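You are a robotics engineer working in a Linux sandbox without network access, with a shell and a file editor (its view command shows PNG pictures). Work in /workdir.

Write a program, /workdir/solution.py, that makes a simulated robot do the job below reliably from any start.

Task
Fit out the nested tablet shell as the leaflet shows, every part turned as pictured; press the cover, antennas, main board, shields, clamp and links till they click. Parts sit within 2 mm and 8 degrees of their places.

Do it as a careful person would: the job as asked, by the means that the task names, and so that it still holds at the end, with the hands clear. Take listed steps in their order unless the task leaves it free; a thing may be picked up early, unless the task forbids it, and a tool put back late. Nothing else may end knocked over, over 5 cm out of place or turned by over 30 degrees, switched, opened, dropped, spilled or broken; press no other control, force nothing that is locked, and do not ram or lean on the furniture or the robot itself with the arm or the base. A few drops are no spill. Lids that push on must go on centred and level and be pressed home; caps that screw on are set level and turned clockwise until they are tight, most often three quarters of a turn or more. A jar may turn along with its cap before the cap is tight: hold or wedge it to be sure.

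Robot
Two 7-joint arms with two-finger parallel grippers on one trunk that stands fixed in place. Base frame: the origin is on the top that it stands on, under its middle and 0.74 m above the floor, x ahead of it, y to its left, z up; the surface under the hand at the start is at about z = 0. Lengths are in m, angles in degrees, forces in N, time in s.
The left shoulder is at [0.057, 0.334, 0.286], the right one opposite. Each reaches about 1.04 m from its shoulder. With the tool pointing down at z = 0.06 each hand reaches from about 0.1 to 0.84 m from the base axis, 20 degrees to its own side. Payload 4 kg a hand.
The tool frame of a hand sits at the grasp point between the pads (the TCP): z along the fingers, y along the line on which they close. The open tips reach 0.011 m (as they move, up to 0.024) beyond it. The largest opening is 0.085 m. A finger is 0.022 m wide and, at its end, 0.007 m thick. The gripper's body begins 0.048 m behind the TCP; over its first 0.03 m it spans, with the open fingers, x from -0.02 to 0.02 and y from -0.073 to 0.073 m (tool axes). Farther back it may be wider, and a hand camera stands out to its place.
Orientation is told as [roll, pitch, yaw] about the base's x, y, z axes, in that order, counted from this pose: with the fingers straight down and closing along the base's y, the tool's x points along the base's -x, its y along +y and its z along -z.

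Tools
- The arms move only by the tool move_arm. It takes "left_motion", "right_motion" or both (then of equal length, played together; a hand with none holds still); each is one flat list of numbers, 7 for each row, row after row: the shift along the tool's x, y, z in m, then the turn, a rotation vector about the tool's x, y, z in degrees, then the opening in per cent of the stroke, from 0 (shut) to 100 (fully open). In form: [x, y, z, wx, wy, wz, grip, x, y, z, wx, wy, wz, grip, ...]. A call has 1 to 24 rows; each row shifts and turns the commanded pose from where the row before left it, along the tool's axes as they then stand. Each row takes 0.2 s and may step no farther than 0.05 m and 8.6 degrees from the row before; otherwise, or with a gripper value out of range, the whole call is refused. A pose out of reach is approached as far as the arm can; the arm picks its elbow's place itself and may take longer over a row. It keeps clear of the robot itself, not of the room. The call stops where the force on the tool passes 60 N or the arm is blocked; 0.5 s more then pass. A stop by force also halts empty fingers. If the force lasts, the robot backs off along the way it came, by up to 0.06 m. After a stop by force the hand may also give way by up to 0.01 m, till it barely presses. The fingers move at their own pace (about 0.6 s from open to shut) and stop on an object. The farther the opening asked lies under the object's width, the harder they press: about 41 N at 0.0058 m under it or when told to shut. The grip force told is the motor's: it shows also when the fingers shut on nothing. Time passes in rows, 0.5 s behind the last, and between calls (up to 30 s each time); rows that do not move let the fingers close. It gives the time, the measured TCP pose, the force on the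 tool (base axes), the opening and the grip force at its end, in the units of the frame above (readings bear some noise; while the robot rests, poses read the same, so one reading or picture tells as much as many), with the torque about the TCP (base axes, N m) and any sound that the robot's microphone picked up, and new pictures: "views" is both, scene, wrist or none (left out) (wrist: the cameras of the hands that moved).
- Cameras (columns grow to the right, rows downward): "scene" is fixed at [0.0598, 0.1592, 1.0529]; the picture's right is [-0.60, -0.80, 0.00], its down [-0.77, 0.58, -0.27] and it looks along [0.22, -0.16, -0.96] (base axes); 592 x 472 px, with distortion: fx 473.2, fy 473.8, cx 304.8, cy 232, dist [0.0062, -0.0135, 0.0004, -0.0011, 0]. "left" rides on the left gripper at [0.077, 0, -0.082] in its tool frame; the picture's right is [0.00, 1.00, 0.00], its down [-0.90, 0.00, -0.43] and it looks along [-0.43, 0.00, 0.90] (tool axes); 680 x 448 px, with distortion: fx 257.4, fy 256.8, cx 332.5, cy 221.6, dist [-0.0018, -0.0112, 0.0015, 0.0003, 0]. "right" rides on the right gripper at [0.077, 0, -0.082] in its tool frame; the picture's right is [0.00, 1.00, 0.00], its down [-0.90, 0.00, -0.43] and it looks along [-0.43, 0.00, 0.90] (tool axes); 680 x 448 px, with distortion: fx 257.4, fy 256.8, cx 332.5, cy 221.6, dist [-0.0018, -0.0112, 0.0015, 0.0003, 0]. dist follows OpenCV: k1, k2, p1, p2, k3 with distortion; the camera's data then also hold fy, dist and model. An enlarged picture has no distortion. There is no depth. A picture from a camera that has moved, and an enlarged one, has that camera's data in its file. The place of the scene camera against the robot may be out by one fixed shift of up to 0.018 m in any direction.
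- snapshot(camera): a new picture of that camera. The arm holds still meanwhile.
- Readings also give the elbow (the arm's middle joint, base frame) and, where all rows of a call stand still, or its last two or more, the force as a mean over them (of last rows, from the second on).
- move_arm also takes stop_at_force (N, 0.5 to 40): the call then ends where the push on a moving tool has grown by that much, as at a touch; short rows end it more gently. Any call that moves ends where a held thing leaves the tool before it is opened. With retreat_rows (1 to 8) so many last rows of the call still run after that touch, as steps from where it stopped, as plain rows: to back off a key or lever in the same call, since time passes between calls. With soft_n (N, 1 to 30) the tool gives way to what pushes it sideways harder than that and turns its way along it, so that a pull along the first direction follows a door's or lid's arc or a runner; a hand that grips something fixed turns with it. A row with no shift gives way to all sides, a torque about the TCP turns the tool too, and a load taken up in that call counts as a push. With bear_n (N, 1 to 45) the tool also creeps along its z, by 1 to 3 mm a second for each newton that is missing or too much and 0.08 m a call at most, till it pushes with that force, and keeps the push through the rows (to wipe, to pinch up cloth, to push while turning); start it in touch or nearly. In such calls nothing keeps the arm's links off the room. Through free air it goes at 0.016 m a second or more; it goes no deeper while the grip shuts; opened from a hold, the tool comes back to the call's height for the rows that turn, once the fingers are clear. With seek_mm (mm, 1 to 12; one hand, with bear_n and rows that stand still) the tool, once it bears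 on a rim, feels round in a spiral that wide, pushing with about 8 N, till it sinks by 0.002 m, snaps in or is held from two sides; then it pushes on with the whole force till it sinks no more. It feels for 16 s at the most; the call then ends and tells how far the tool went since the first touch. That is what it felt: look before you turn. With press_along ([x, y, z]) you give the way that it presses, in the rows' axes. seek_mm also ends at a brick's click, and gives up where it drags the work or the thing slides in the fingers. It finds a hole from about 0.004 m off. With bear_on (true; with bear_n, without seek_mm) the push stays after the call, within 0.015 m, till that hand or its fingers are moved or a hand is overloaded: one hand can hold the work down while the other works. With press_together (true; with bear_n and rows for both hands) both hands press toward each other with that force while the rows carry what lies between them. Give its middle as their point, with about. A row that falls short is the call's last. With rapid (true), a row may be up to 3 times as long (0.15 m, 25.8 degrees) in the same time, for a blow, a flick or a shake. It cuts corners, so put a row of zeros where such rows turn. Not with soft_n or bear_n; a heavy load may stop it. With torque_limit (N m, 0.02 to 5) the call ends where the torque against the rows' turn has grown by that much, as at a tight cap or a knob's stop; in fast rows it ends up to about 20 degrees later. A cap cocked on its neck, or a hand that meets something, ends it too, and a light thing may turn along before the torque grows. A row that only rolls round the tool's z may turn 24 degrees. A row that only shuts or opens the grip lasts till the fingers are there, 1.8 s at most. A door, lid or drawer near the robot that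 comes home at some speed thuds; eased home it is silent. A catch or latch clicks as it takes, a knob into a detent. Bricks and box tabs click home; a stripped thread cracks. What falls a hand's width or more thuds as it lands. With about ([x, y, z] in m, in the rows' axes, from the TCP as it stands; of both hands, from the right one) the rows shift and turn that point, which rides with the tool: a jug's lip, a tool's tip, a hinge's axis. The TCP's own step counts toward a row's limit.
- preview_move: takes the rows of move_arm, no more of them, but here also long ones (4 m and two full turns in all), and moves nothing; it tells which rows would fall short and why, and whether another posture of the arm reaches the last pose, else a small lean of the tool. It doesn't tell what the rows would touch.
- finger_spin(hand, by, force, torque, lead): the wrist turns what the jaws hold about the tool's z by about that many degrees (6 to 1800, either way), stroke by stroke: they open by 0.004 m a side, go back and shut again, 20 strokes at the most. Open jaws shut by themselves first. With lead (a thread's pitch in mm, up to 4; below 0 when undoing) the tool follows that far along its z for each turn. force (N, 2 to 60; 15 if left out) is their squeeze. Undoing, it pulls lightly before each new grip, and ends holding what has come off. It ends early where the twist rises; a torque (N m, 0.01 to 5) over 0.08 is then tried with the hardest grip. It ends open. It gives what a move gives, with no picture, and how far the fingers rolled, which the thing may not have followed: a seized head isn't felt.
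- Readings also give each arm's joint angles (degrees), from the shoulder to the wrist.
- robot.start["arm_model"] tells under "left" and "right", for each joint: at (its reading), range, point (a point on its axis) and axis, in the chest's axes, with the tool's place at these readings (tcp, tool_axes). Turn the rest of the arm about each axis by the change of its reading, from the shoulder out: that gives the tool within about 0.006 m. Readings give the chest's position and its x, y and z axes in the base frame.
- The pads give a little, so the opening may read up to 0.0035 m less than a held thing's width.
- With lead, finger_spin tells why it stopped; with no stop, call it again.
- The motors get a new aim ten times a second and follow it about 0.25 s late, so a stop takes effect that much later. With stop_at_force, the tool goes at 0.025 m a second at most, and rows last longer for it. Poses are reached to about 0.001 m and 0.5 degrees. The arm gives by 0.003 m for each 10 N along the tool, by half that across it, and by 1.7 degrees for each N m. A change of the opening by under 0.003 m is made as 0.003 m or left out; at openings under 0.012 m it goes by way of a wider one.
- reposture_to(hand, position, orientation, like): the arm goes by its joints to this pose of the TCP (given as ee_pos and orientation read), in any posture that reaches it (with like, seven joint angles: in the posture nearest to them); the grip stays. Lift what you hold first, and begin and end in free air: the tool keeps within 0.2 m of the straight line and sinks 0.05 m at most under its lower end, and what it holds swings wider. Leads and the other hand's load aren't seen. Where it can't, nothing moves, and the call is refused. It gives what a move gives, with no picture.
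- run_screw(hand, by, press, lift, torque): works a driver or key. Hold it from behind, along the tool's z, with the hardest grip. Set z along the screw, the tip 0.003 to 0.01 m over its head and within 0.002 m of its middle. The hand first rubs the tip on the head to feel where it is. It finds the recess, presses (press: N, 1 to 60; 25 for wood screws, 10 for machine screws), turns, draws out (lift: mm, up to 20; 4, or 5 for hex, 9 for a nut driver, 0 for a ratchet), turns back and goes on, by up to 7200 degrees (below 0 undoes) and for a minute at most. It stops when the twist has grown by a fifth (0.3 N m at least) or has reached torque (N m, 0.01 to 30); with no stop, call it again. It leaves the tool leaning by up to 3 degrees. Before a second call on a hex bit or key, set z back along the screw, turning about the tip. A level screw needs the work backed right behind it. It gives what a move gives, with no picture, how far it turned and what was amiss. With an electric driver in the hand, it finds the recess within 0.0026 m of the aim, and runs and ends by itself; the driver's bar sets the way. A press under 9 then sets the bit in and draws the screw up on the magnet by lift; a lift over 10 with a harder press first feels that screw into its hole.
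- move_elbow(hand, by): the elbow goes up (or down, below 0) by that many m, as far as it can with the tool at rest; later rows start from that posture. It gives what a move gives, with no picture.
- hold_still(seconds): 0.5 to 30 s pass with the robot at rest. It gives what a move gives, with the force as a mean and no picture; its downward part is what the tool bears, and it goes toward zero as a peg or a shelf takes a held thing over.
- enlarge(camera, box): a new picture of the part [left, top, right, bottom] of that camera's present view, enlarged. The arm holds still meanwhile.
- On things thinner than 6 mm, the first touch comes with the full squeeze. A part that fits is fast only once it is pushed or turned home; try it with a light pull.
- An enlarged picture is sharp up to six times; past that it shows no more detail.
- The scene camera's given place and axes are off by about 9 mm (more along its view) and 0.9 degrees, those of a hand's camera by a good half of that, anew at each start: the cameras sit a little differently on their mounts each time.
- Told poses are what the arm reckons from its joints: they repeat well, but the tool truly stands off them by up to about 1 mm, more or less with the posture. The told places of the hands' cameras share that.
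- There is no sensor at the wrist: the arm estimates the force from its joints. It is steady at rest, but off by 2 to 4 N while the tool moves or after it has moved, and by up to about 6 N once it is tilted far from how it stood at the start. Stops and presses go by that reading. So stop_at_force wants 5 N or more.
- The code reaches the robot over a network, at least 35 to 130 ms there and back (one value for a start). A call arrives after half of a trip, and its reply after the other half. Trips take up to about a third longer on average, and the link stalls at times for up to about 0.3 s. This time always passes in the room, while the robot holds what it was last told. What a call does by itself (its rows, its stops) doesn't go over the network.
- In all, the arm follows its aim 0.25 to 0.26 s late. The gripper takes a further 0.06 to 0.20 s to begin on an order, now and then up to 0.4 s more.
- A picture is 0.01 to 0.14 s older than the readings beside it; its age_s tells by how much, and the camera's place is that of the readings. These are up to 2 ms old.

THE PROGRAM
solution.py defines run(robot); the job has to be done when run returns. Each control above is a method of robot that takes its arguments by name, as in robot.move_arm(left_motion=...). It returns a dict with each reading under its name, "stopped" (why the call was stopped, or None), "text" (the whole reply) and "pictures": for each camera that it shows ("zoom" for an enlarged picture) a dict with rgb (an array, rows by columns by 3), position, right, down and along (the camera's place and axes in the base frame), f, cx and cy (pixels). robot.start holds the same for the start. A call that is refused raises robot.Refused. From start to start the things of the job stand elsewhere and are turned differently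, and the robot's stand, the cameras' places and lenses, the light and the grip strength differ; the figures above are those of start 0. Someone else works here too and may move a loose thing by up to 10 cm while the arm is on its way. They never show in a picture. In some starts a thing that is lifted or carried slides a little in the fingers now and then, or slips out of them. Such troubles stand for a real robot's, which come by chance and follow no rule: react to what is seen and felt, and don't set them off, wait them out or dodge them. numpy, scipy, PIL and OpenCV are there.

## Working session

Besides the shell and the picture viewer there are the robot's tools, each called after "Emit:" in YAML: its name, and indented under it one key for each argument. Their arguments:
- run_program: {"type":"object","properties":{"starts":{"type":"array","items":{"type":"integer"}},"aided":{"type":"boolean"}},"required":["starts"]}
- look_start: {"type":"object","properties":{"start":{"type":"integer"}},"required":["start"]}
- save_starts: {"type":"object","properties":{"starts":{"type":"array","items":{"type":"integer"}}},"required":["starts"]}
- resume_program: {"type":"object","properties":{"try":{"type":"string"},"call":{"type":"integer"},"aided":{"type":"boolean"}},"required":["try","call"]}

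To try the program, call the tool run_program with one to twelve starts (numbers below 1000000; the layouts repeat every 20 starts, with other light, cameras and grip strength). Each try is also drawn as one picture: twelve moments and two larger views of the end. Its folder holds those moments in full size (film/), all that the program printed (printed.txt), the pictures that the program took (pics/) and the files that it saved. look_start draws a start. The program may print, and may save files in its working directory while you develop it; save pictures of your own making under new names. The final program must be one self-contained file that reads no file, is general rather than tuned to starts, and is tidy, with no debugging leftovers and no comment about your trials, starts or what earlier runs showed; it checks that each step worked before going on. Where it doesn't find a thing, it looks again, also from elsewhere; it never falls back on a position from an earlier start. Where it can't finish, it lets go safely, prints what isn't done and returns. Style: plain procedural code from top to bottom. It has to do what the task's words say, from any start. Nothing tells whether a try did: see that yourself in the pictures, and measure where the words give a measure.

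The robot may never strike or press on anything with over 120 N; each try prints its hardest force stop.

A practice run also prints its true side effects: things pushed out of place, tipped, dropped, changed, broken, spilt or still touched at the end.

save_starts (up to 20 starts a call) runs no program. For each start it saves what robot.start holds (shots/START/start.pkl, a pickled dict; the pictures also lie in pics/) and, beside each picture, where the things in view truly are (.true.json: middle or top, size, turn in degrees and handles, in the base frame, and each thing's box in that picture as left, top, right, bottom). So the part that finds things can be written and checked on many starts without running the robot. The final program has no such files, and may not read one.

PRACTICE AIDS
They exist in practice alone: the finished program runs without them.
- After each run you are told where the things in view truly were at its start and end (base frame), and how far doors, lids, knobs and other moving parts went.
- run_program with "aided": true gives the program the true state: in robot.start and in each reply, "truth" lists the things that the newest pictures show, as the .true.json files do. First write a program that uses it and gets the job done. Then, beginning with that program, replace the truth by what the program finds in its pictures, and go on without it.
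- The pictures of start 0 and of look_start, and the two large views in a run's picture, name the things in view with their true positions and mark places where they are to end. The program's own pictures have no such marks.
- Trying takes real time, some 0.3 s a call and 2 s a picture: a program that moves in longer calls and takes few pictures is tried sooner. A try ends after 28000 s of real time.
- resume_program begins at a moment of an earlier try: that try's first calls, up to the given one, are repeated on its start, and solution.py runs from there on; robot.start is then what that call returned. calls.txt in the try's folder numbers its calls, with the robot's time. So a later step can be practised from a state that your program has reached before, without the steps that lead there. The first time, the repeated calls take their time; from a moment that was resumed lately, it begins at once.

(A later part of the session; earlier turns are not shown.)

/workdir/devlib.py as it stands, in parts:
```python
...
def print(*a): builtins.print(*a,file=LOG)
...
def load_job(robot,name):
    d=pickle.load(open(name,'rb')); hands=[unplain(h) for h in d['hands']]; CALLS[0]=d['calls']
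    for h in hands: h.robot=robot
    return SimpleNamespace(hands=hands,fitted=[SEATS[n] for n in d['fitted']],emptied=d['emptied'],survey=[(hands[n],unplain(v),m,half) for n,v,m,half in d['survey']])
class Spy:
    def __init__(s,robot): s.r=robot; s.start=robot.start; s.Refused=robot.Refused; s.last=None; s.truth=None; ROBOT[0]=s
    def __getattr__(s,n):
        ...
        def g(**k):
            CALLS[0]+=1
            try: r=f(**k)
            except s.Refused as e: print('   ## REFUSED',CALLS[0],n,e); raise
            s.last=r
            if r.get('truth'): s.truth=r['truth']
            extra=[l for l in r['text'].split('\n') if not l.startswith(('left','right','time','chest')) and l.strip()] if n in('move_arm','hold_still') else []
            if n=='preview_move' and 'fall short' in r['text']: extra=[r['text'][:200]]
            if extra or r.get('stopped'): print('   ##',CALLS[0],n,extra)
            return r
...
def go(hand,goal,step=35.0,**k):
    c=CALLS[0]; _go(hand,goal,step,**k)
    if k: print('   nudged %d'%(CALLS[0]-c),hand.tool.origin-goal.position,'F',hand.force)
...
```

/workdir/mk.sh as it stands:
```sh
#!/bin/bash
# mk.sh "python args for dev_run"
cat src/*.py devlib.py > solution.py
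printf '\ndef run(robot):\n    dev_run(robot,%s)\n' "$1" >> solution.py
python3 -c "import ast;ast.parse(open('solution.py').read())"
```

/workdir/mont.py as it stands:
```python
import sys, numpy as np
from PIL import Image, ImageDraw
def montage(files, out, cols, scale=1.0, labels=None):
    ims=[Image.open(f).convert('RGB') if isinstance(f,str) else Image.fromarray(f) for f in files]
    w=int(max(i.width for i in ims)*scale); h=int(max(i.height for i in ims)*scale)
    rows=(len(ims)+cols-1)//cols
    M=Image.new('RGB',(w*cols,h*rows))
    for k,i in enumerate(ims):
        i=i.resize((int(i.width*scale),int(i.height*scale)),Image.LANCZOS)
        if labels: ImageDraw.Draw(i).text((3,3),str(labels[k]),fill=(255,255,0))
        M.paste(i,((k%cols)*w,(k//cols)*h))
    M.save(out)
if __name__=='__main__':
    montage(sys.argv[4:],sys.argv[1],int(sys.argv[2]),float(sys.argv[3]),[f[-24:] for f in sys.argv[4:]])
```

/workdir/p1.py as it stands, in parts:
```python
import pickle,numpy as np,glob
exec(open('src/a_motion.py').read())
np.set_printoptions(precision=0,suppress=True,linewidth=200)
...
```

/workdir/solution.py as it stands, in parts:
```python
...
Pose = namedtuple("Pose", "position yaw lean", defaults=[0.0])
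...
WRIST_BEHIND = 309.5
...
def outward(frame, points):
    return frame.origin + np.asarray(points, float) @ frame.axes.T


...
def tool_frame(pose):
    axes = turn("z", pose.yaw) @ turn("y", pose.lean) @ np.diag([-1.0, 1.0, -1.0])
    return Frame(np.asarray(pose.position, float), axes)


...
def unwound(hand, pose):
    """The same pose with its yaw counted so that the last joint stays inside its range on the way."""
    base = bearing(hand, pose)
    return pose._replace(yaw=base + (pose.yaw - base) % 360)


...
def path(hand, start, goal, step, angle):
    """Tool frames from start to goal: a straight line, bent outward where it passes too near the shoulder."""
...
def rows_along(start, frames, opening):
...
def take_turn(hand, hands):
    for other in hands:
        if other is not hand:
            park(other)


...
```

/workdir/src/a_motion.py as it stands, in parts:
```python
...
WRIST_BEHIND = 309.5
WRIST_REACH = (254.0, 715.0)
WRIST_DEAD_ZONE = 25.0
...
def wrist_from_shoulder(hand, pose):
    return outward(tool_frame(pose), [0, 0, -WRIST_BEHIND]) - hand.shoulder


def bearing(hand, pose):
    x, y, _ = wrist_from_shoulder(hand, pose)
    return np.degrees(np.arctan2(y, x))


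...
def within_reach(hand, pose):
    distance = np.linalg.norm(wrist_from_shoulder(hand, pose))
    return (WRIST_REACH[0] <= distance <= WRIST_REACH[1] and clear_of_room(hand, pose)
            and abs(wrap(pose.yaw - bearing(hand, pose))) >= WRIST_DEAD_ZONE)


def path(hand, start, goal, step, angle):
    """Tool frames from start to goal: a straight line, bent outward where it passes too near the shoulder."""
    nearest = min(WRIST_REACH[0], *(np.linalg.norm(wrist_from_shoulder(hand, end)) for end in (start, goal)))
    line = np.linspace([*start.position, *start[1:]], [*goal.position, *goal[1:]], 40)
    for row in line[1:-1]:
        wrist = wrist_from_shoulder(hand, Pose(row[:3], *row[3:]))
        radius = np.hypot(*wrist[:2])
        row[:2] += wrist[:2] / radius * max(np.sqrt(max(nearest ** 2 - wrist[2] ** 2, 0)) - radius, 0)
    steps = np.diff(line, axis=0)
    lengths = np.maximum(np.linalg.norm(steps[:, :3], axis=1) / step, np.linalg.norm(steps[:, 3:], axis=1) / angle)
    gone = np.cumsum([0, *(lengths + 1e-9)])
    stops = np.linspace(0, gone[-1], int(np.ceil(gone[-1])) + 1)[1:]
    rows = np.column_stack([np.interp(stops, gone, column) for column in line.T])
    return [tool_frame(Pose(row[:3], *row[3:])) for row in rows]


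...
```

```bash
cd /workdir && grep -v "nudged\|open\|STATE\|fit#" $(ls -d runs/* | tail -1)/log.txt | cut -c1-150
```

```text
   push [ 0.08 -0.64  2.2 ] F [0.8 1.9 5.2]
   push [-0.13  0.13  2.8 ] F [-0.8 -0.7  4. ]
===== 0 charging board
  carry 3.4 right [409.59  78.3   -0.5 ] -11 -> [102.5   0.    0. ] 0 grip 0 0 [ 0.  0. -1.] drop 3.8
   hold#2 [-0.25  0.  ] sup0 0.72 sup 0.74 gap 44.0
   shell 6 [-0.21 -0.44 -0.33] 0.01
   push [0.89 0.04 1.3 ] F [ 0.  -0.8  2.7]
   shell 4 [-0.14 -1.28 -0.24] -0.11
   push [0.15 0.2  1.6 ] F [-1.1 -0.1  3.7]
   proud -0.90
  HOME [-0.9   0.14] 0.2
   TRUTH kitted charging board [102.31   0.17] 90.0 tilt 0 [0.014, 0.017] {}
===== 1 port cover
  carry 1.1 left [340.92 -50.87  -0.5 ] -15 -> [108.5   0.    2. ] 0 grip 0 0 [-5.   0.   1.2] drop 0.0
   hold#6 [-0.25  0.  ] sup0 0.48 sup 0.60 gap 30.0
   shell 6 [-0.01 -0.09 -0.1 ] -0.09
   push [ 0.37 -0.24  2.9 ] F [-0.3  2.5  6.1]
   shell 4 [ 0.27  0.01 -0.13] 0.02
   push [ 0.48 -0.41  5.8 ] F [-1.2  4.5 11.8]
   ## 162 move_arm ['heard: snap']
   push [0.18 0.09 8.8 ] F [-2.3  6.7 18.2]
   proud -0.20
  HOME [0.12 0.15] -0.1
   TRUTH port cover [108.31   0.19] -90.0 tilt 0 [0.016, 0.021] {}
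===== 2 speaker
  carry 1.4 left [285.07 -35.55  -0.5 ] 80 -> [90. 53.  0.] 0 grip 90 0 [0.  0.  2.4] drop 0.6
   hold#10 [0.   0.12] sup0 0.85 sup 0.82 gap 20.0
   shell 1 [-0.  0.  0.] -0.00
   push [0.08 0.01 1.25] F [1.1 0.9 3.5]
   shell 3 [-0.34 -0.15  0.01] 0.03
   push [0.04 0.11 2.  ] F [-0.1  1.8  3.9]
   proud -0.50
  HOME [-0.14  0.1 ] -0.4
   TRUTH speaker box [226.37 -25.54] -99.0 tilt 0 [0.013, 0.019] {}
   TRUTH speaker box [90.19 53.14] -90.0 tilt 0 [0.014, 0.019] {}
===== 3 speaker
  carry 0.8 left [225.85 -25.58  -0.5 ] -9 -> [ 90. -53.   0.] 0 grip 90 0 [0.  0.  2.4] drop 0.6
   hold#14 [0. 0.] sup0 0.84 sup 0.84 gap 20.0
   shell 8 [ 0.47  0.2  -0.14] 0.01
   push [-0.19 -0.26  1.55] F [-1.   2.1  4.1]
   shell 9 [0.41 0.11 0.14] 0.05
   push [ 0.14 -0.63  2.  ] F [0.2 1.8 5.5]
   proud -0.50
  HOME [0.22 0.05] -0.2
   TRUTH speaker box [ 90.43 -52.86] -90.0 tilt 0 [0.014, 0.019] {}
   TRUTH speaker box [90.19 53.14] -90.0 tilt 0 [0.014, 0.019] {}
===== 4 motor
  carry 0.8 left [246.09 -76.62  -0.5 ] -0 -> [ 48. -62.   0.] 0 grip 270 0 [0.  3.5 2.2] drop 0.6
   hold#18 [-0.   -0.25] sup0 0.72 sup 0.80 gap 11.6
   shell 5 [ 0.5  -0.16  0.03] 0.05
   push [ 0.12 -0.64  2.2 ] F [-1.   1.5  5.6]
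   shell 4 [ 0.53  0.03 -0.05] 0.04
   push [ 0.35 -0.05  2.3 ] F [-0.6  2.2  6.1]
   proud -0.20
  HOME [ 0.07 -0.2 ] -0.0
   TRUTH vibration motor [ 48.45 -62.95] -104.0 tilt 0 [0.014, 0.019] {}
===== 5 headphone jack
  carry 1.0 left [308.55 -90.3   -0.5 ] -100 -> [48. 63.  0.] 0 grip 270 0 [-0.  -4.5  2.8] drop 0.0
   hold#22 [0.   0.12] sup0 0.72 sup 0.75 gap 14.0
   shell 5 [-0.2  -0.25 -0.1 ] 0.05
   push [0.23 0.03 2.4 ] F [-0.7  1.6  5.1]
   shell 6 [ 0.2  0.1 -0.1] 0.00
   push [-0.15 -0.17  2.  ] F [-1.   1.8  5.5]
   proud -0.50
  HOME [0.31 0.22] 0.1
   TRUTH headphone jack [48.16 63.05] -90.0 tilt 0 [0.014, 0.019] {}
===== 6 volume keys
  carry 3.0 left [394.82 -59.89  -0.5 ] 74 -> [-16.  63.   0.] 0 grip 90 10 [-0.   -8.7   3.65] drop 0.0
   hold#26 [0.   0.25] sup0 0.71 sup 0.67 gap 23.9
   shell 9 [ 0.45 -0.26 -0.25] -0.02
   push [ 0.59 -0.03  1.6 ] F [-0.3  0.6  4.9]
   shell 4 [ 0.15 -0.24  0.14] -0.02
   push [0.4  0.13 2.  ] F [-0.1  1.3  5. ]
   proud -0.50
  HOME [0.35 0.23] 0.0
   TRUTH volume key block [-15.84  62.9 ] -90.0 tilt 0 [0.014, 0.019] {}
===== 7 front camera
  carry 2.3 right [-299.3   -79.15   -0.5 ] 16 -> [-96. -59.   0.] 0 grip 90 0 [0.  0.5 1.7] drop 1.1
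   hold#30 [0.   0.25] sup0 0.75 sup 0.80 gap 12.0
   shell 4 [-0.41  0.63 -0.03] -0.04
   push [-0.29  0.3   1.9 ] F [-0.6 -2.   3.8]
   shell 7 [0.1  0.72 0.2 ] -0.04
   push [0.56 0.52 2.4 ] F [-1.  -1.6  3.1]
   proud -0.10
  HOME [0.12 0.17] -0.3
   TRUTH front camera [-95.56 -59.28] -90.0 tilt 0 [0.014, 0.02] {}
===== 8 rear camera
  carry 0.7 right [-222.09  -45.34   -0.5 ] 30 -> [-96.  59.   0.] 0 grip 90 0 [-0.  -0.5  2.7] drop 0.1
   hold#34 [0.   0.12] sup0 0.75 sup 0.78 gap 14.0
   shell 5 [0.54 0.7  0.03] -0.04
   push [-0.15  0.04  1.8 ] F [-0.7 -1.   2.1]
   shell 3 [ 1.13  0.68 -0.08] -0.01
   push [0.47 0.5  2.6 ] F [-2.3 -1.5  5.4]
   proud 0.10
  HOME [-0.16 -0.12] 0.5
   TRUTH rear camera [-95.83  58.72] -90.0 tilt 0 [0.014, 0.02] {}
===== 9 antenna
  carry 0.9 left [-229.83    3.28   -0.5 ] 27 -> [-62.  59.   0.] 0 grip 90 0 [-0.  -0.5  2.2] drop 0.6
   hold#38 [0. 0.] sup0 0.83 sup 0.83 gap 26.0
   shell 5 [ 0.16 -0.33 -0.06] 0.03
   push [0.68 0.49 2.1 ] F [-0.2  2.   6. ]
   shell 4 [-0.11  0.01 -0.22] -0.06
   push [ 0.39 -0.37  6.4 ] F [-2.   3.2 14. ]
   ## 505 move_arm ['heard: snap']
   push [-0.21  0.03  9.2 ] F [-3.4  4.8 21.8]
   proud 0.20
  HOME [0.08 0.23] 0.1
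   TRUTH antenna [-61.83  58.79] -90.0 tilt 0 [0.014, 0.019] {}
===== 10 antenna
  carry 2.1 left [-285.38  -23.62   -0.5 ] -68 -> [-62. -59.   0.] 0 grip 270 -5 [0.   0.5  2.29] drop 1.2
   hold#42 [-0.   -0.12] sup0 0.81 sup 0.82 gap 26.0
   shell 6 [0.2  0.31 0.14] -0.04
   push [0.32 0.26 2.  ] F [-0.6  1.9  5.9]
   shell 5 [ 0.14  0.2  -0.02] -0.02
   push [ 0.39 -0.64  6.2 ] F [-0.7  2.2 17.1]
   push [ 0.39 -0.64  9.9 ] F [-1.9  3.6 28.2]
   ## 552 move_arm ['heard: snap']
   push [-0.01 -0.24 12.9 ] F [-2.6  6.2 37.1]
   proud -0.10
  HOME [0.03 0.25] -0.1
   TRUTH antenna [-61.83  58.79] -90.0 tilt 0 [0.014, 0.019] {}
===== 11 main board
  carry 2.2 left [-268.97   81.09   -0.5 ] 26 -> [-73.    0.    1.5] 0 grip 90 0 [ 0.  0. -1.] drop 2.3
   hold#46 [0.   0.12] sup0 0.81 sup 0.79 gap 50.0
   shell 5 [ 0.05  0.07 -0.07] -0.03
   push [ 0.12 -0.35  1.8 ] F [0.4 2.1 3.6]
   shell 8 [ 0.18 -0.09 -0.09] 0.01
   push [-0.33 -0.41  3.8 ] F [ 0.1  1.2 11.4]
   push [-0.13 -0.51  7.6 ] F [-1.2  2.6 19.6]
   push [-0.23 -0.51 11.4 ] F [-2.4  4.2 30.4]
   ## 596 move_arm ['heard: snap']
   push [-0.33 -0.41 13.2 ] F [-3.3  5.6 35.9]
   proud -2.80
  HOME [0.17 0.04] -0.1
   TRUTH main board [-72.69  -0.23] -90.0 tilt 0 [0.015, 0.02] {}
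===== 12 large shield
  carry 1.2 left [-350.75   77.53   -2.5 ] -66 -> [-76.   24.    2.7] 0 grip 0 0 [6.  0.  0.2] drop 0.1
   hold#50 [-0.37  0.  ] sup0 0.60 sup 0.63 gap 26.0
   shell 2 [ 0.26  0.   -0.05] -0.02
   push [ 0.37 -0.15  3.2 ] F [-0.6  1.1  7.3]
   shell 5 [-0.31  0.07  0.09] 0.03
   push [ 0.46 -0.35  6.6 ] F [-2.2  2.1 17.9]
   push [ 0.56 -0.35 10.4 ] F [-3.5  3.1 25.5]
   ## 648 move_arm ['heard: snap']
   push [ 0.36 -0.35 13.3 ] F [-4.8  6.  34.1]
   proud 0.30
  HOME [0.31 0.26] -0.5
   TRUTH large shield [-75.75  23.76] 90.0 tilt 0 [0.017, 0.02] {}
===== 13 small shield
  carry 0.9 left [-412.78   49.41   -2.5 ] 21 -> [-76.  -22.    2.7] 0 grip 0 0 [6.  0.  0.2] drop 0.1
   hold#54 [ 0.25 -0.  ] sup0 0.70 sup 0.79 gap 18.1
   shell 2 [-0.37 -0.08  0.04] -0.03
   push [ 0.25 -0.49  3.3 ] F [-0.4  2.1  9.6]
   shell 5 [-0.24  0.26 -0.01] 0.01
   push [ 0.26 -0.56  6.9 ] F [-1.5  2.6 16.4]
   push [ 0.26 -0.56 10.6 ] F [-2.8  4.1 27.4]
   ## 689 move_arm ['heard: snap']
   push [-0.14 -0.16 13.5 ] F [-3.1  4.7 35. ]
   proud 0.50
  HOME [0.04 0.08] -1.0
   TRUTH small shield [-75.64 -22.24] -91.0 tilt 0 [0.017, 0.02] {}
===== 14 ribbon clamp
   ## 698 preview_move ['right hand would fall short: row 1, 2 (row 1: joint 4 at its end (1 is at the shoulder); short by 0.003 m and 3.0 degrees; an
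   ## 699 preview_move ['right hand would fall short: row 1, 2 (row 1: joint 4 at its end (1 is at the shoulder); short by 0.003 m and 3.0 degrees; an
no hand can take the ribbon clamp from there; looking elsewhere
   TRUTH ribbon clamp [-352.57  -53.87] -70.0 tilt 0 [0.013, 0.019] {}
FAILED
```

```bash
cd /workdir; cp -r src bak_src_020; grep -A8 "===== 14" runs/020_start15/log.txt | cut -c1-260; grep "STATE j1[34]" runs/020_start15/log.txt
cat src/*.py devlib.py > solution.py && cat >> solution.py <<'EOF'

def run(robot):
    r0=robot
    job=load_job(robot,'/workdir/runs/020_start15/j14.pkl')
    hand=job.hands[1]
    take_turn(hand,job.hands)
    def pv(pose):
        pose=unwound(hand,pose)
        fr=path(hand,hand.pose,pose,150.,60.)
        return r0.preview_move(right_motion=rows_along(hand.aim,fr,40))['text']
    for az in (75,40):
      for lean,yo in ((0,90),(0,180),(-15,0+30),(15,180)):
        for z in (35,75):
            for d in (690,700,708,715,722,730):
                P=Pose(np.zeros(3),az+yo,lean); w=outward(tool_frame(P),[0,0,-WRIST_BEHIND])
                h=np.sqrt(d*d-(z+w[2]-hand.shoulder[2])**2)
                pos=hand.shoulder+[h*np.cos(np.radians(az)),h*np.sin(np.radians(az)),0]-w; pos[2]=z
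                t=pv(P._replace(position=pos))
                if 'fall short' in t: print(az,lean,yo,z,d,t[:170]); break
            else: print(az,lean,yo,z,'all ok')
    for az in (0,-40,50):
      for lean,yo in ((0,90),(0,180),(-20,180),(-35,180),(20,50)):
            for d in (262,256,252,248,244):
                z=35
                P=Pose(np.zeros(3),az+yo,lean); w=outward(tool_frame(P),[0,0,-WRIST_BEHIND])
                h=np.sqrt(d*d-(z+w[2]-hand.shoulder[2])**2)
                pos=hand.shoulder+[h*np.cos(np.radians(az)),h*np.sin(np.radians(az)),0]-w; pos[2]=z
                t=pv(P._replace(position=pos))
                if 'fall short' in t: print(az,lean,yo,z,d,t[:170]); break
            else: print(az,lean,yo,z,'all ok')
EOF
```

```text
===== 14 ribbon clamp
   fit#56 sup 0.99 col 0.10 d [-0.12 -2.96] 1.9 z 13.0
   ## 698 preview_move ['right hand would fall short: row 1, 2 (row 1: joint 4 at its end (1 is at the shoulder); short by 0.003 m and 3.0 degrees; another posture of the arm reaches the last pose)']
   ## 699 preview_move ['right hand would fall short: row 1, 2 (row 1: joint 4 at its end (1 is at the shoulder); short by 0.003 m and 3.0 degrees; another posture of the arm reaches the last pose)']
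no hand can take the ribbon clamp from there; looking elsewhere
   TRUTH ribbon clamp [-352.57  -53.87] -70.0 tilt 0 [0.013, 0.019] {}
FAILED
STATE j13.pkl after call 649 real 951s
STATE j14.pkl after call 690 real 1028s
```

Emit:
resume_program:
  try: "020_start15"
  call: 690

```text
start 15: the program ran to its end; ended at 871 s after 167 calls; force stops 0; side effects: none; picture: runs/021_start15/film.png
truly, at the start (base frame, m): kitted charging board middle [0.401, -0.379, 0.015], turned 78.0 degrees; vibration motor middle [0.243, -0.216, 0.016], turned -102.0 degrees; headphone jack middle [0.229, -0.278, 0.016], turned 170.0 degrees; volume key block middle [0.259, -0.364, 0.016], turned -16.0 degrees; rear camera middle [0.273, 0.252, 0.016], turned -60.0 degrees; front camera middle [0.239, 0.329, 0.016], turned -74.0 degrees; battery cell middle [0.355, -0.235, 0.015], turned -100.0 degrees; speaker box middle [0.294, -0.196, 0.016], turned -99.0 degrees; battery cell middle [0.328, -0.356, 0.015], turned -104.0 degrees; speaker box middle [0.284, -0.255, 0.016], turned -10.0 degrees; port cover middle [0.268, -0.311, 0.015], turned -105.0 degrees; ribbon clamp middle [0.267, 0.383, 0.016], turned -70.0 degrees; main board middle [0.402, 0.299, 0.015], turned -64.0 degrees; large shield middle [0.398, 0.381, 0.012], turned 24.0 degrees; small shield middle [0.371, 0.443, 0.012], turned -69.0 degrees; antenna middle [0.324, 0.26, 0.016], turned -63.0 degrees
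truly, at the end (base frame, m): kitted charging board middle [0.32, -0.072, 0.015], turned 91.0 degrees; vibration motor middle [0.258, -0.018, 0.016], turned -104.0 degrees; headphone jack middle [0.383, -0.018, 0.016], turned -88.0 degrees; volume key block middle [0.383, 0.046, 0.016], turned -89.0 degrees; rear camera middle [0.379, 0.126, 0.017], turned -89.0 degrees; front camera middle [0.262, 0.126, 0.017], turned -90.0 degrees; battery cell middle [0.355, -0.235, 0.015], turned -100.0 degrees; speaker box middle [0.267, -0.06, 0.016], turned -90.0 degrees; battery cell middle [0.328, -0.356, 0.015], turned -104.0 degrees; speaker box middle [0.373, -0.06, 0.016], turned -90.0 degrees; port cover middle [0.32, -0.078, 0.018], turned -90.0 degrees; ribbon clamp middle [0.267, 0.383, 0.016], turned -70.0 degrees; main board middle [0.32, 0.103, 0.017], turned -90.0 degrees; large shield middle [0.344, 0.106, 0.019], turned 90.0 degrees; small shield middle [0.298, 0.106, 0.019], turned -91.0 degrees; antenna middle [0.379, 0.092, 0.016], turned -90.0 degrees
```

```bash
cd /workdir && cut -c1-200 $(ls -d runs/* | tail -1)/log.txt
```

```text
75 0 90 35 all ok
75 0 90 75 all ok
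75 0 180 35 all ok
75 0 180 75 all ok
75 -15 30 35 all ok
75 -15 30 75 all ok
75 15 180 35 all ok
75 15 180 75 all ok
40 0 90 35 all ok
40 0 90 75 all ok
40 0 180 35 all ok
40 0 180 75 all ok
40 -15 30 35 all ok
40 -15 30 75 all ok
40 15 180 35 all ok
40 15 180 75 all ok
0 0 90 35 all ok
0 0 180 35 all ok
0 -20 180 35 all ok
0 -35 180 35 252 right hand would fall short: row 4 (row 4: the arm would meet the robot's body; short by 0.019 m and 1.0 degrees; another posture of the arm reaches the last pose)
0 20 50 35 all ok
-40 0 90 35 all ok
-40 0 180 35 all ok
-40 -20 180 35 all ok
-40 -35 180 35 252 right hand would fall short: row 4 (row 4: the arm would meet the robot's body; short by 0.019 m and 2.0 degrees; another posture of the arm reaches the last pose)
-40 20 50 35 all ok
50 0 90 35 all ok
50 0 180 35 all ok
50 -20 180 35 all ok
50 -35 180 35 252 right hand would fall short: row 4 (row 4: the arm would meet the robot's body; short by 0.034 m and 4.0 degrees; another posture of the arm reaches the last pose)
50 20 50 35 all ok
```

```bash
cd /workdir
cat >> devlib.py <<'EOF'
_cf=can_follow
def can_follow(hand,poses):
    r=_cf(hand,poses)
    if not r and all(within_reach(hand,p) for p in poses):
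        f=lambda p:'(%s yaw %.0f lean %.0f d %.0f az %.0f)'%(p.position.round(),unwound(hand,p).yaw,p.lean,np.linalg.norm(wrist_from_shoulder(hand,p)),bearing(hand,p))
        print('   CANNOT',hand.name,f(hand.pose),'J',ROBOT[0].joints.get(hand.name),'->',*[f(p) for p in poses[:2]],'..',f(poses[-1]))
    return r
EOF
python3 - <<'EOF'
s=open('/workdir/devlib.py').read()
s=s.replace("s.truth=None; ROBOT[0]=s","s.truth=None; ROBOT[0]=s; s.joints={}")
s=s.replace("            if r.get('truth')","            s.joints.update({h:r[h+'_joint angles'] for h in ('left','right') if h+'_joint angles' in r})\n            if r.get('truth')")
open('/workdir/devlib.py','w').write(s)
EOF
./mk.sh "'020_start15/j14.pkl',19"
```

```text
(no output)
```

Emit:
resume_program:
  try: "020_start15"
  call: 690
  aided: true

```text
start 15: the program ran to its end; ended at 936 s after 37 calls; force stops 0; side effects: none; picture: runs/022_start15/film.png
truly, at the start (base frame, m): kitted charging board middle [0.401, -0.379, 0.015], turned 78.0 degrees; vibration motor middle [0.243, -0.216, 0.016], turned -102.0 degrees; headphone jack middle [0.229, -0.278, 0.016], turned 170.0 degrees; volume key block middle [0.259, -0.364, 0.016], turned -16.0 degrees; rear camera middle [0.273, 0.252, 0.016], turned -60.0 degrees; front camera middle [0.239, 0.329, 0.016], turned -74.0 degrees; battery cell middle [0.355, -0.235, 0.015], turned -100.0 degrees; speaker box middle [0.294, -0.196, 0.016], turned -99.0 degrees; battery cell middle [0.328, -0.356, 0.015], turned -104.0 degrees; speaker box middle [0.284, -0.255, 0.016], turned -10.0 degrees; port cover middle [0.268, -0.311, 0.015], turned -105.0 degrees; ribbon clamp middle [0.267, 0.383, 0.016], turned -70.0 degrees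; main board middle [0.402, 0.299, 0.015], turned -64.0 degrees; large shield middle [0.398, 0.381, 0.012], turned 24.0 degrees; small shield middle [0.371, 0.443, 0.012], turned -69.0 degrees; antenna middle [0.324, 0.26, 0.016], turned -63.0 degrees
truly, at the end (base frame, m): kitted charging board middle [0.32, -0.072, 0.015], turned 91.0 degrees; vibration motor middle [0.258, -0.018, 0.016], turned -104.0 degrees; headphone jack middle [0.383, -0.018, 0.016], turned -88.0 degrees; volume key block middle [0.383, 0.046, 0.016], turned -89.0 degrees; rear camera middle [0.379, 0.126, 0.017], turned -89.0 degrees; front camera middle [0.262, 0.126, 0.017], turned -90.0 degrees; battery cell middle [0.355, -0.235, 0.015], turned -100.0 degrees; speaker box middle [0.267, -0.06, 0.016], turned -90.0 degrees; battery cell middle [0.328, -0.356, 0.015], turned -104.0 degrees; speaker box middle [0.373, -0.06, 0.016], turned -90.0 degrees; port cover middle [0.32, -0.078, 0.018], turned -90.0 degrees; ribbon clamp middle [0.267, 0.383, 0.016], turned -70.0 degrees; main board middle [0.32, 0.103, 0.017], turned -90.0 degrees; large shield middle [0.344, 0.106, 0.019], turned 90.0 degrees; small shield middle [0.298, 0.106, 0.019], turned -91.0 degrees; antenna middle [0.379, 0.092, 0.016], turned -90.0 degrees
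```

```bash
cd /workdir && grep -v "nudged\|STATE" $(ls -d runs/* | tail -1)/log.txt | cut -c1-420
```

```text
===== 14 ribbon clamp
   fit#0 sup 0.99 col 0.12 d [-0.14 -3.01] 1.9 z 13.0
   ## 698 preview_move ['right hand would fall short: row 1, 2 (row 1: joint 4 at its end (1 is at the shoulder); short by 0.004 m and 6.0 degrees; another posture of the arm reaches the last pose)']
   CANNOT right ([282. 327.  77.] yaw 289 lean 0 d 705 az 71) J [69.5, 67.4, -7.1, 34.4, 6.8, 78.7, 34.8] -> ([265. 387.  81.] yaw 111 lean -15 d 694 az 70) ([265. 387.  41.] yaw 111 lean -15 d 690 az 70) .. ([319.  71.  42.] yaw 90 lean -15 d 421 az 51)
   ## 699 preview_move ['right hand would fall short: row 1, 2 (row 1: joint 4 at its end (1 is at the shoulder); short by 0.004 m and 6.0 degrees; another posture of the arm reaches the last pose)']
   CANNOT right ([282. 327.  77.] yaw 289 lean 0 d 705 az 71) J [69.5, 67.4, -7.1, 34.4, 6.8, 78.7, 34.8] -> ([265. 387.  81.] yaw 111 lean -15 d 694 az 70) ([265. 387.  41.] yaw 111 lean -15 d 690 az 70) .. ([319.  64.  42.] yaw 270 lean -15 d 548 az 62)
no hand can take the ribbon clamp from there; looking elsewhere
   TRUTH ribbon clamp [-352.57  -53.87] -70.0 tilt 0 [0.013, 0.019] {}
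FAILED
```

```bash
cd /workdir && python3 - <<'EOF'
s=open('src/a_motion.py').read()
a=s.index('    """Tool frames from start to goal'); b=s.index("    steps = np.diff(line")
s=s[:a]+'''    """Tool frames from start to goal: a straight line, bent where the wrist would come too near or too far."""
    at_ends = [np.linalg.norm(wrist_from_shoulder(hand, end)) for end in (start, goal)]
    bounds = np.array([min(WRIST_REACH[0], *at_ends), max(WRIST_REACH[1], *at_ends)])
    line = np.linspace([*start.position, *start[1:]], [*goal.position, *goal[1:]], 40)
    for row in line[1:-1]:
        wrist = wrist_from_shoulder(hand, Pose(row[:3], *row[3:]))
        radius = np.hypot(*wrist[:2])
        row[:2] += wrist[:2] * (np.clip(radius, *np.sqrt(np.maximum(bounds ** 2 - wrist[2] ** 2, 0))) / radius - 1)
'''+s[b:]
s=s.replace("WRIST_REACH = (254.0, 715.0)","WRIST_REACH = (252.0, 715.0)")
open('src/a_motion.py','w').write(s)
EOF
./mk.sh "'020_start15/j14.pkl',19"
```

```text
(no output)
```

Emit:
resume_program:
  try: "020_start15"
  call: 690
  aided: true

```text
start 15: the program ran to its end; ended at 1148 s after 218 calls; force stops 0; side effects: none; picture: runs/023_start15/film.png
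truly, at the start (base frame, m): kitted charging board middle [0.401, -0.379, 0.015], turned 78.0 degrees; vibration motor middle [0.243, -0.216, 0.016], turned -102.0 degrees; headphone jack middle [0.229, -0.278, 0.016], turned 170.0 degrees; volume key block middle [0.259, -0.364, 0.016], turned -16.0 degrees; rear camera middle [0.273, 0.252, 0.016], turned -60.0 degrees; front camera middle [0.239, 0.329, 0.016], turned -74.0 degrees; battery cell middle [0.355, -0.235, 0.015], turned -100.0 degrees; speaker box middle [0.294, -0.196, 0.016], turned -99.0 degrees; battery cell middle [0.328, -0.356, 0.015], turned -104.0 degrees; speaker box middle [0.284, -0.255, 0.016], turned -10.0 degrees; port cover middle [0.268, -0.311, 0.015], turned -105.0 degrees; ribbon clamp middle [0.267, 0.383, 0.016], turned -70.0 degrees; main board middle [0.402, 0.299, 0.015], turned -64.0 degrees; large shield middle [0.398, 0.381, 0.012], turned 24.0 degrees; small shield middle [0.371, 0.443, 0.012], turned -69.0 degrees; antenna middle [0.324, 0.26, 0.016], turned -63.0 degrees
truly, at the end (base frame, m): kitted charging board middle [0.32, -0.072, 0.015], turned 91.0 degrees; vibration motor middle [0.258, -0.018, 0.016], turned -104.0 degrees; headphone jack middle [0.383, -0.018, 0.016], turned -88.0 degrees; volume key block middle [0.383, 0.046, 0.016], turned -89.0 degrees; rear camera middle [0.379, 0.126, 0.017], turned -89.0 degrees; front camera middle [0.261, 0.126, 0.017], turned -90.0 degrees; battery cell middle [0.289, 0.011, 0.016], turned -90.0 degrees; speaker box middle [0.267, -0.06, 0.016], turned -90.0 degrees; battery cell middle [0.351, 0.011, 0.016], turned -90.0 degrees; speaker box middle [0.373, -0.06, 0.016], turned -90.0 degrees; port cover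 middle [0.32, -0.078, 0.018], turned -90.0 degrees; ribbon clamp middle [0.32, 0.067, 0.017], turned -90.0 degrees; main board middle [0.32, 0.103, 0.017], turned -90.0 degrees; large shield middle [0.344, 0.106, 0.019], turned 90.0 degrees; small shield middle [0.298, 0.106, 0.019], turned -91.0 degrees; antenna middle [0.379, 0.092, 0.016], turned -90.0 degrees
```

```bash
cd /workdir && grep -v "nudged\|STATE" $(ls -d runs/* | tail -1)/log.txt | cut -c1-200
```

```text
===== 14 ribbon clamp
   fit#0 sup 1.00 col 0.11 d [-0.44 -3.09] 1.9 z 13.0
  carry 3.7 right [-353.02  -50.42   -0.5 ] 20 -> [-37.    0.    0.3] 0 grip 180 -15 [-9.5   0.    4.59] drop 0.0
   fit#1 sup 0.90 col 0.26 d [-0.54  0.04] 0.0 z 13.0
   open 19.0 gap 23.9 sq 19.7 F [ 1.  -0.6  0. ]
   hold#2 [0. 0.] sup0 0.72 sup 0.72 gap 23.9
   shell 3 [-0.32  0.28 -0.2 ] 0.03
   push [0.41 0.19 2.8 ] F [-0.4 -1.6  4.2]
   open 30.0 gap 30.0 sq 0.0 F [ 0.   0.2 -2. ]
   fit#3 sup 1.00 col 0.12 d [-0.18  0.32] 0.4 z 13.8
   shell 3 [-0.11  0.52 -0.28] 0.04
   push [0.85 0.1  5.6 ] F [-0.5 -3.5 10.2]
   ## 732 move_arm ['heard: snap']
   push [ 0.75 -0.1   8.7 ] F [-1.4 -5.2 14.5]
   proud -0.30
  HOME [-0.07 -0.24] 0.3
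   TRUTH ribbon clamp [-36.69  -0.15] -90.0 tilt 0 [0.014, 0.02] {}
===== 15 battery cell
   fit#4 sup 0.79 col 0.07 d [1.   0.06] -1.2 z 13.0
  carry 0.1 right [386.54   5.69  -0.5 ] -14 -> [19. 31.  0.] 0 grip 180 0 [0.  0.  0.3] drop 0.0
   fit#5 sup 0.78 col 0.11 d [-0.44 -0.35] -0.0 z 13.0
   open 39.0 gap 44.0 sq 19.9 F [-0.7  0.2 -0.6]
   hold#6 [-0.37  0.  ] sup0 0.68 sup 0.73 gap 44.0
   shell 6 [ 0.1  -0.19 -0.34] 0.05
   push [ 0.06 -0.11  1.4 ] F [0.4 0.2 0.7]
   open 50.0 gap 50.0 sq 0.0 F [ 0.5 -0.2 -0.4]
   fit#7 sup 1.00 col 0.07 d [ 0.08 -0.27] 0.4 z 13.5
   shell 6 [-0.   -0.38  0.07] 0.05
   push [0.47 0.23 2.7 ] F [-1.5 -2.1  6.6]
   proud 0.20
  HOME [0.08 0.07] 0.4
   TRUTH battery cell [265.23  35.55] -100.0 tilt 0 [0.013, 0.017] {}
   TRUTH battery cell [19.24 30.98] -90.0 tilt 0 [0.014, 0.018] {}
===== 16 battery cell
   fit#8 sup 0.00 col 0.69 d [-1.4  -1.22] 2.7 z 13.0
   fit#9 sup 0.00 col 0.57 d [1.45 1.19] 2.6 z 13.0
   fit#10 sup 0.00 col 0.64 d [-1.94  0.25] -1.8 z 5.0
   fit#11 sup 0.00 col 0.69 d [3.2  2.25] 2.7 z -0.0
   fit#12 sup 0.00 col 0.57 d [0.51 1.17] 2.4 z 15.5
the battery cell is not there; looking elsewhere
   fit#13 sup 0.84 col 0.07 d [0.98 2.85] 2.8 z 13.0
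  carry 0.1 right [265.34  33.47  -0.5 ] -10 -> [ 19. -31.   0.] 0 grip 180 0 [0.  0.  0.3] drop 0.0
   fit#14 sup 0.80 col 0.12 d [-0.15 -0.25] -0.0 z 13.0
   open 39.0 gap 44.0 sq 19.8 F [ 1.2 -0.6  0.2]
   hold#15 [-0.25  0.  ] sup0 0.75 sup 0.75 gap 44.0
   shell 5 [-0.36 -0.69 -0.39] 0.05
   push [0.16 0.15 1.8 ] F [-1.  -1.4  3.7]
   open 50.0 gap 50.0 sq 0.2 F [-0.5  0.2 -0.5]
   fit#16 sup 1.00 col 0.08 d [-0.08 -0.1 ] 0.4 z 13.5
   shell 6 [-0.24 -0.32 -0.17] 0.08
   push [0.07 0.07 2.4 ] F [-2.3 -1.   5.7]
   proud -0.10
  HOME [0.16 0.14] 0.3
   TRUTH battery cell [ 19.38 -31.02] -90.0 tilt 0 [0.014, 0.018] {}
   TRUTH battery cell [19.24 30.98] -90.0 tilt 0 [0.014, 0.018] {}
===== 17 battery link
   fit#17 sup 1.00 col 0.10 d [-0.62 -0.22] -2.1 z 12.0
  carry 0.6 left [-328.99   17.98   -1.5 ] 28 -> [-38.  33.   3.] 0 grip 0 0 [0.  0.  1.2] drop 0.1
   fit#18 sup 0.95 col 0.11 d [-0.15 -0.13] -0.0 z 12.0
   open 7.0 gap 12.0 sq 18.8 F [0.1 1.5 4.3]
   hold#19 [0. 0.] sup0 0.71 sup 0.71 gap 12.0
   shell 4 [-0.46 -0.45 -0.05] 0.10
   push [ 0.4  -0.29  3.3 ] F [-0.3  2.5  8.1]
   open 18.0 gap 18.1 sq 0.1 F [0.6 1.5 0.1]
   fit#20 sup 0.99 col 0.09 d [ 0.12 -0.51] -0.5 z 16.5
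   shell 4 [-0.3  -0.42 -0.06] 0.06
   push [ 0.34 -0.03  6.2 ] F [-1.6  3.5 15.2]
   ## 868 move_arm ['heard: snap']
   push [0.24 0.47 9.1 ] F [-3.7  6.  24.2]
   proud 0.10
  HOME [ 0.42 -0.03] -0.6
===== 18 battery link
   fit#21 sup 1.00 col 0.07 d [0.53 0.05] 1.0 z 12.0
  carry 0.6 left [-394.31  -11.36   -1.5 ] 19 -> [-38. -33.   3.] 0 grip 180 0 [0.  0.  1.2] drop 0.1
   fit#22 sup 1.00 col 0.29 d [0.03 0.22] -0.0 z 12.0
   open 7.0 gap 12.0 sq 19.0 F [0.8 1.4 0.3]
   hold#23 [-0.12  0.  ] sup0 0.73 sup 0.74 gap 12.0
   shell 4 [ 0.01 -0.35 -0.06] 0.06
   push [-0.3 -0.1  2.9] F [0.1 2.1 7.9]
   open 18.0 gap 18.1 sq 0.1 F [0.6 1.4 0.5]
   fit#24 sup 1.00 col 0.08 d [-0.07 -0.54] -0.6 z 16.5
   shell 5 [-0.01 -0.66 -0.07] 0.05
   push [-0.16 -0.18  6.2 ] F [-0.9  3.9 20. ]
   ## 907 move_arm ['heard: snap']
   push [-0.36  0.22  9.2 ] F [-1.9  5.4 26.4]
   proud 0.20
  HOME [-0.06  0.07] -0.6
```

```bash
cd /workdir; cp -r src bak_src_023
grep "STATE j19" runs/023_start15/log.txt; python3 -c "
from PIL import Image
im=Image.open('runs/023_start15/film.png'); w,h=im.size
im.crop((0,600,w,h)).save('v/m.png')"; python3 mont.py v/m2.png 3 0.7 runs/023_start15/fit0{08,13,18,19,20,22}.jpg
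```

```text
STATE j19.pkl after call 908 real 364s
```

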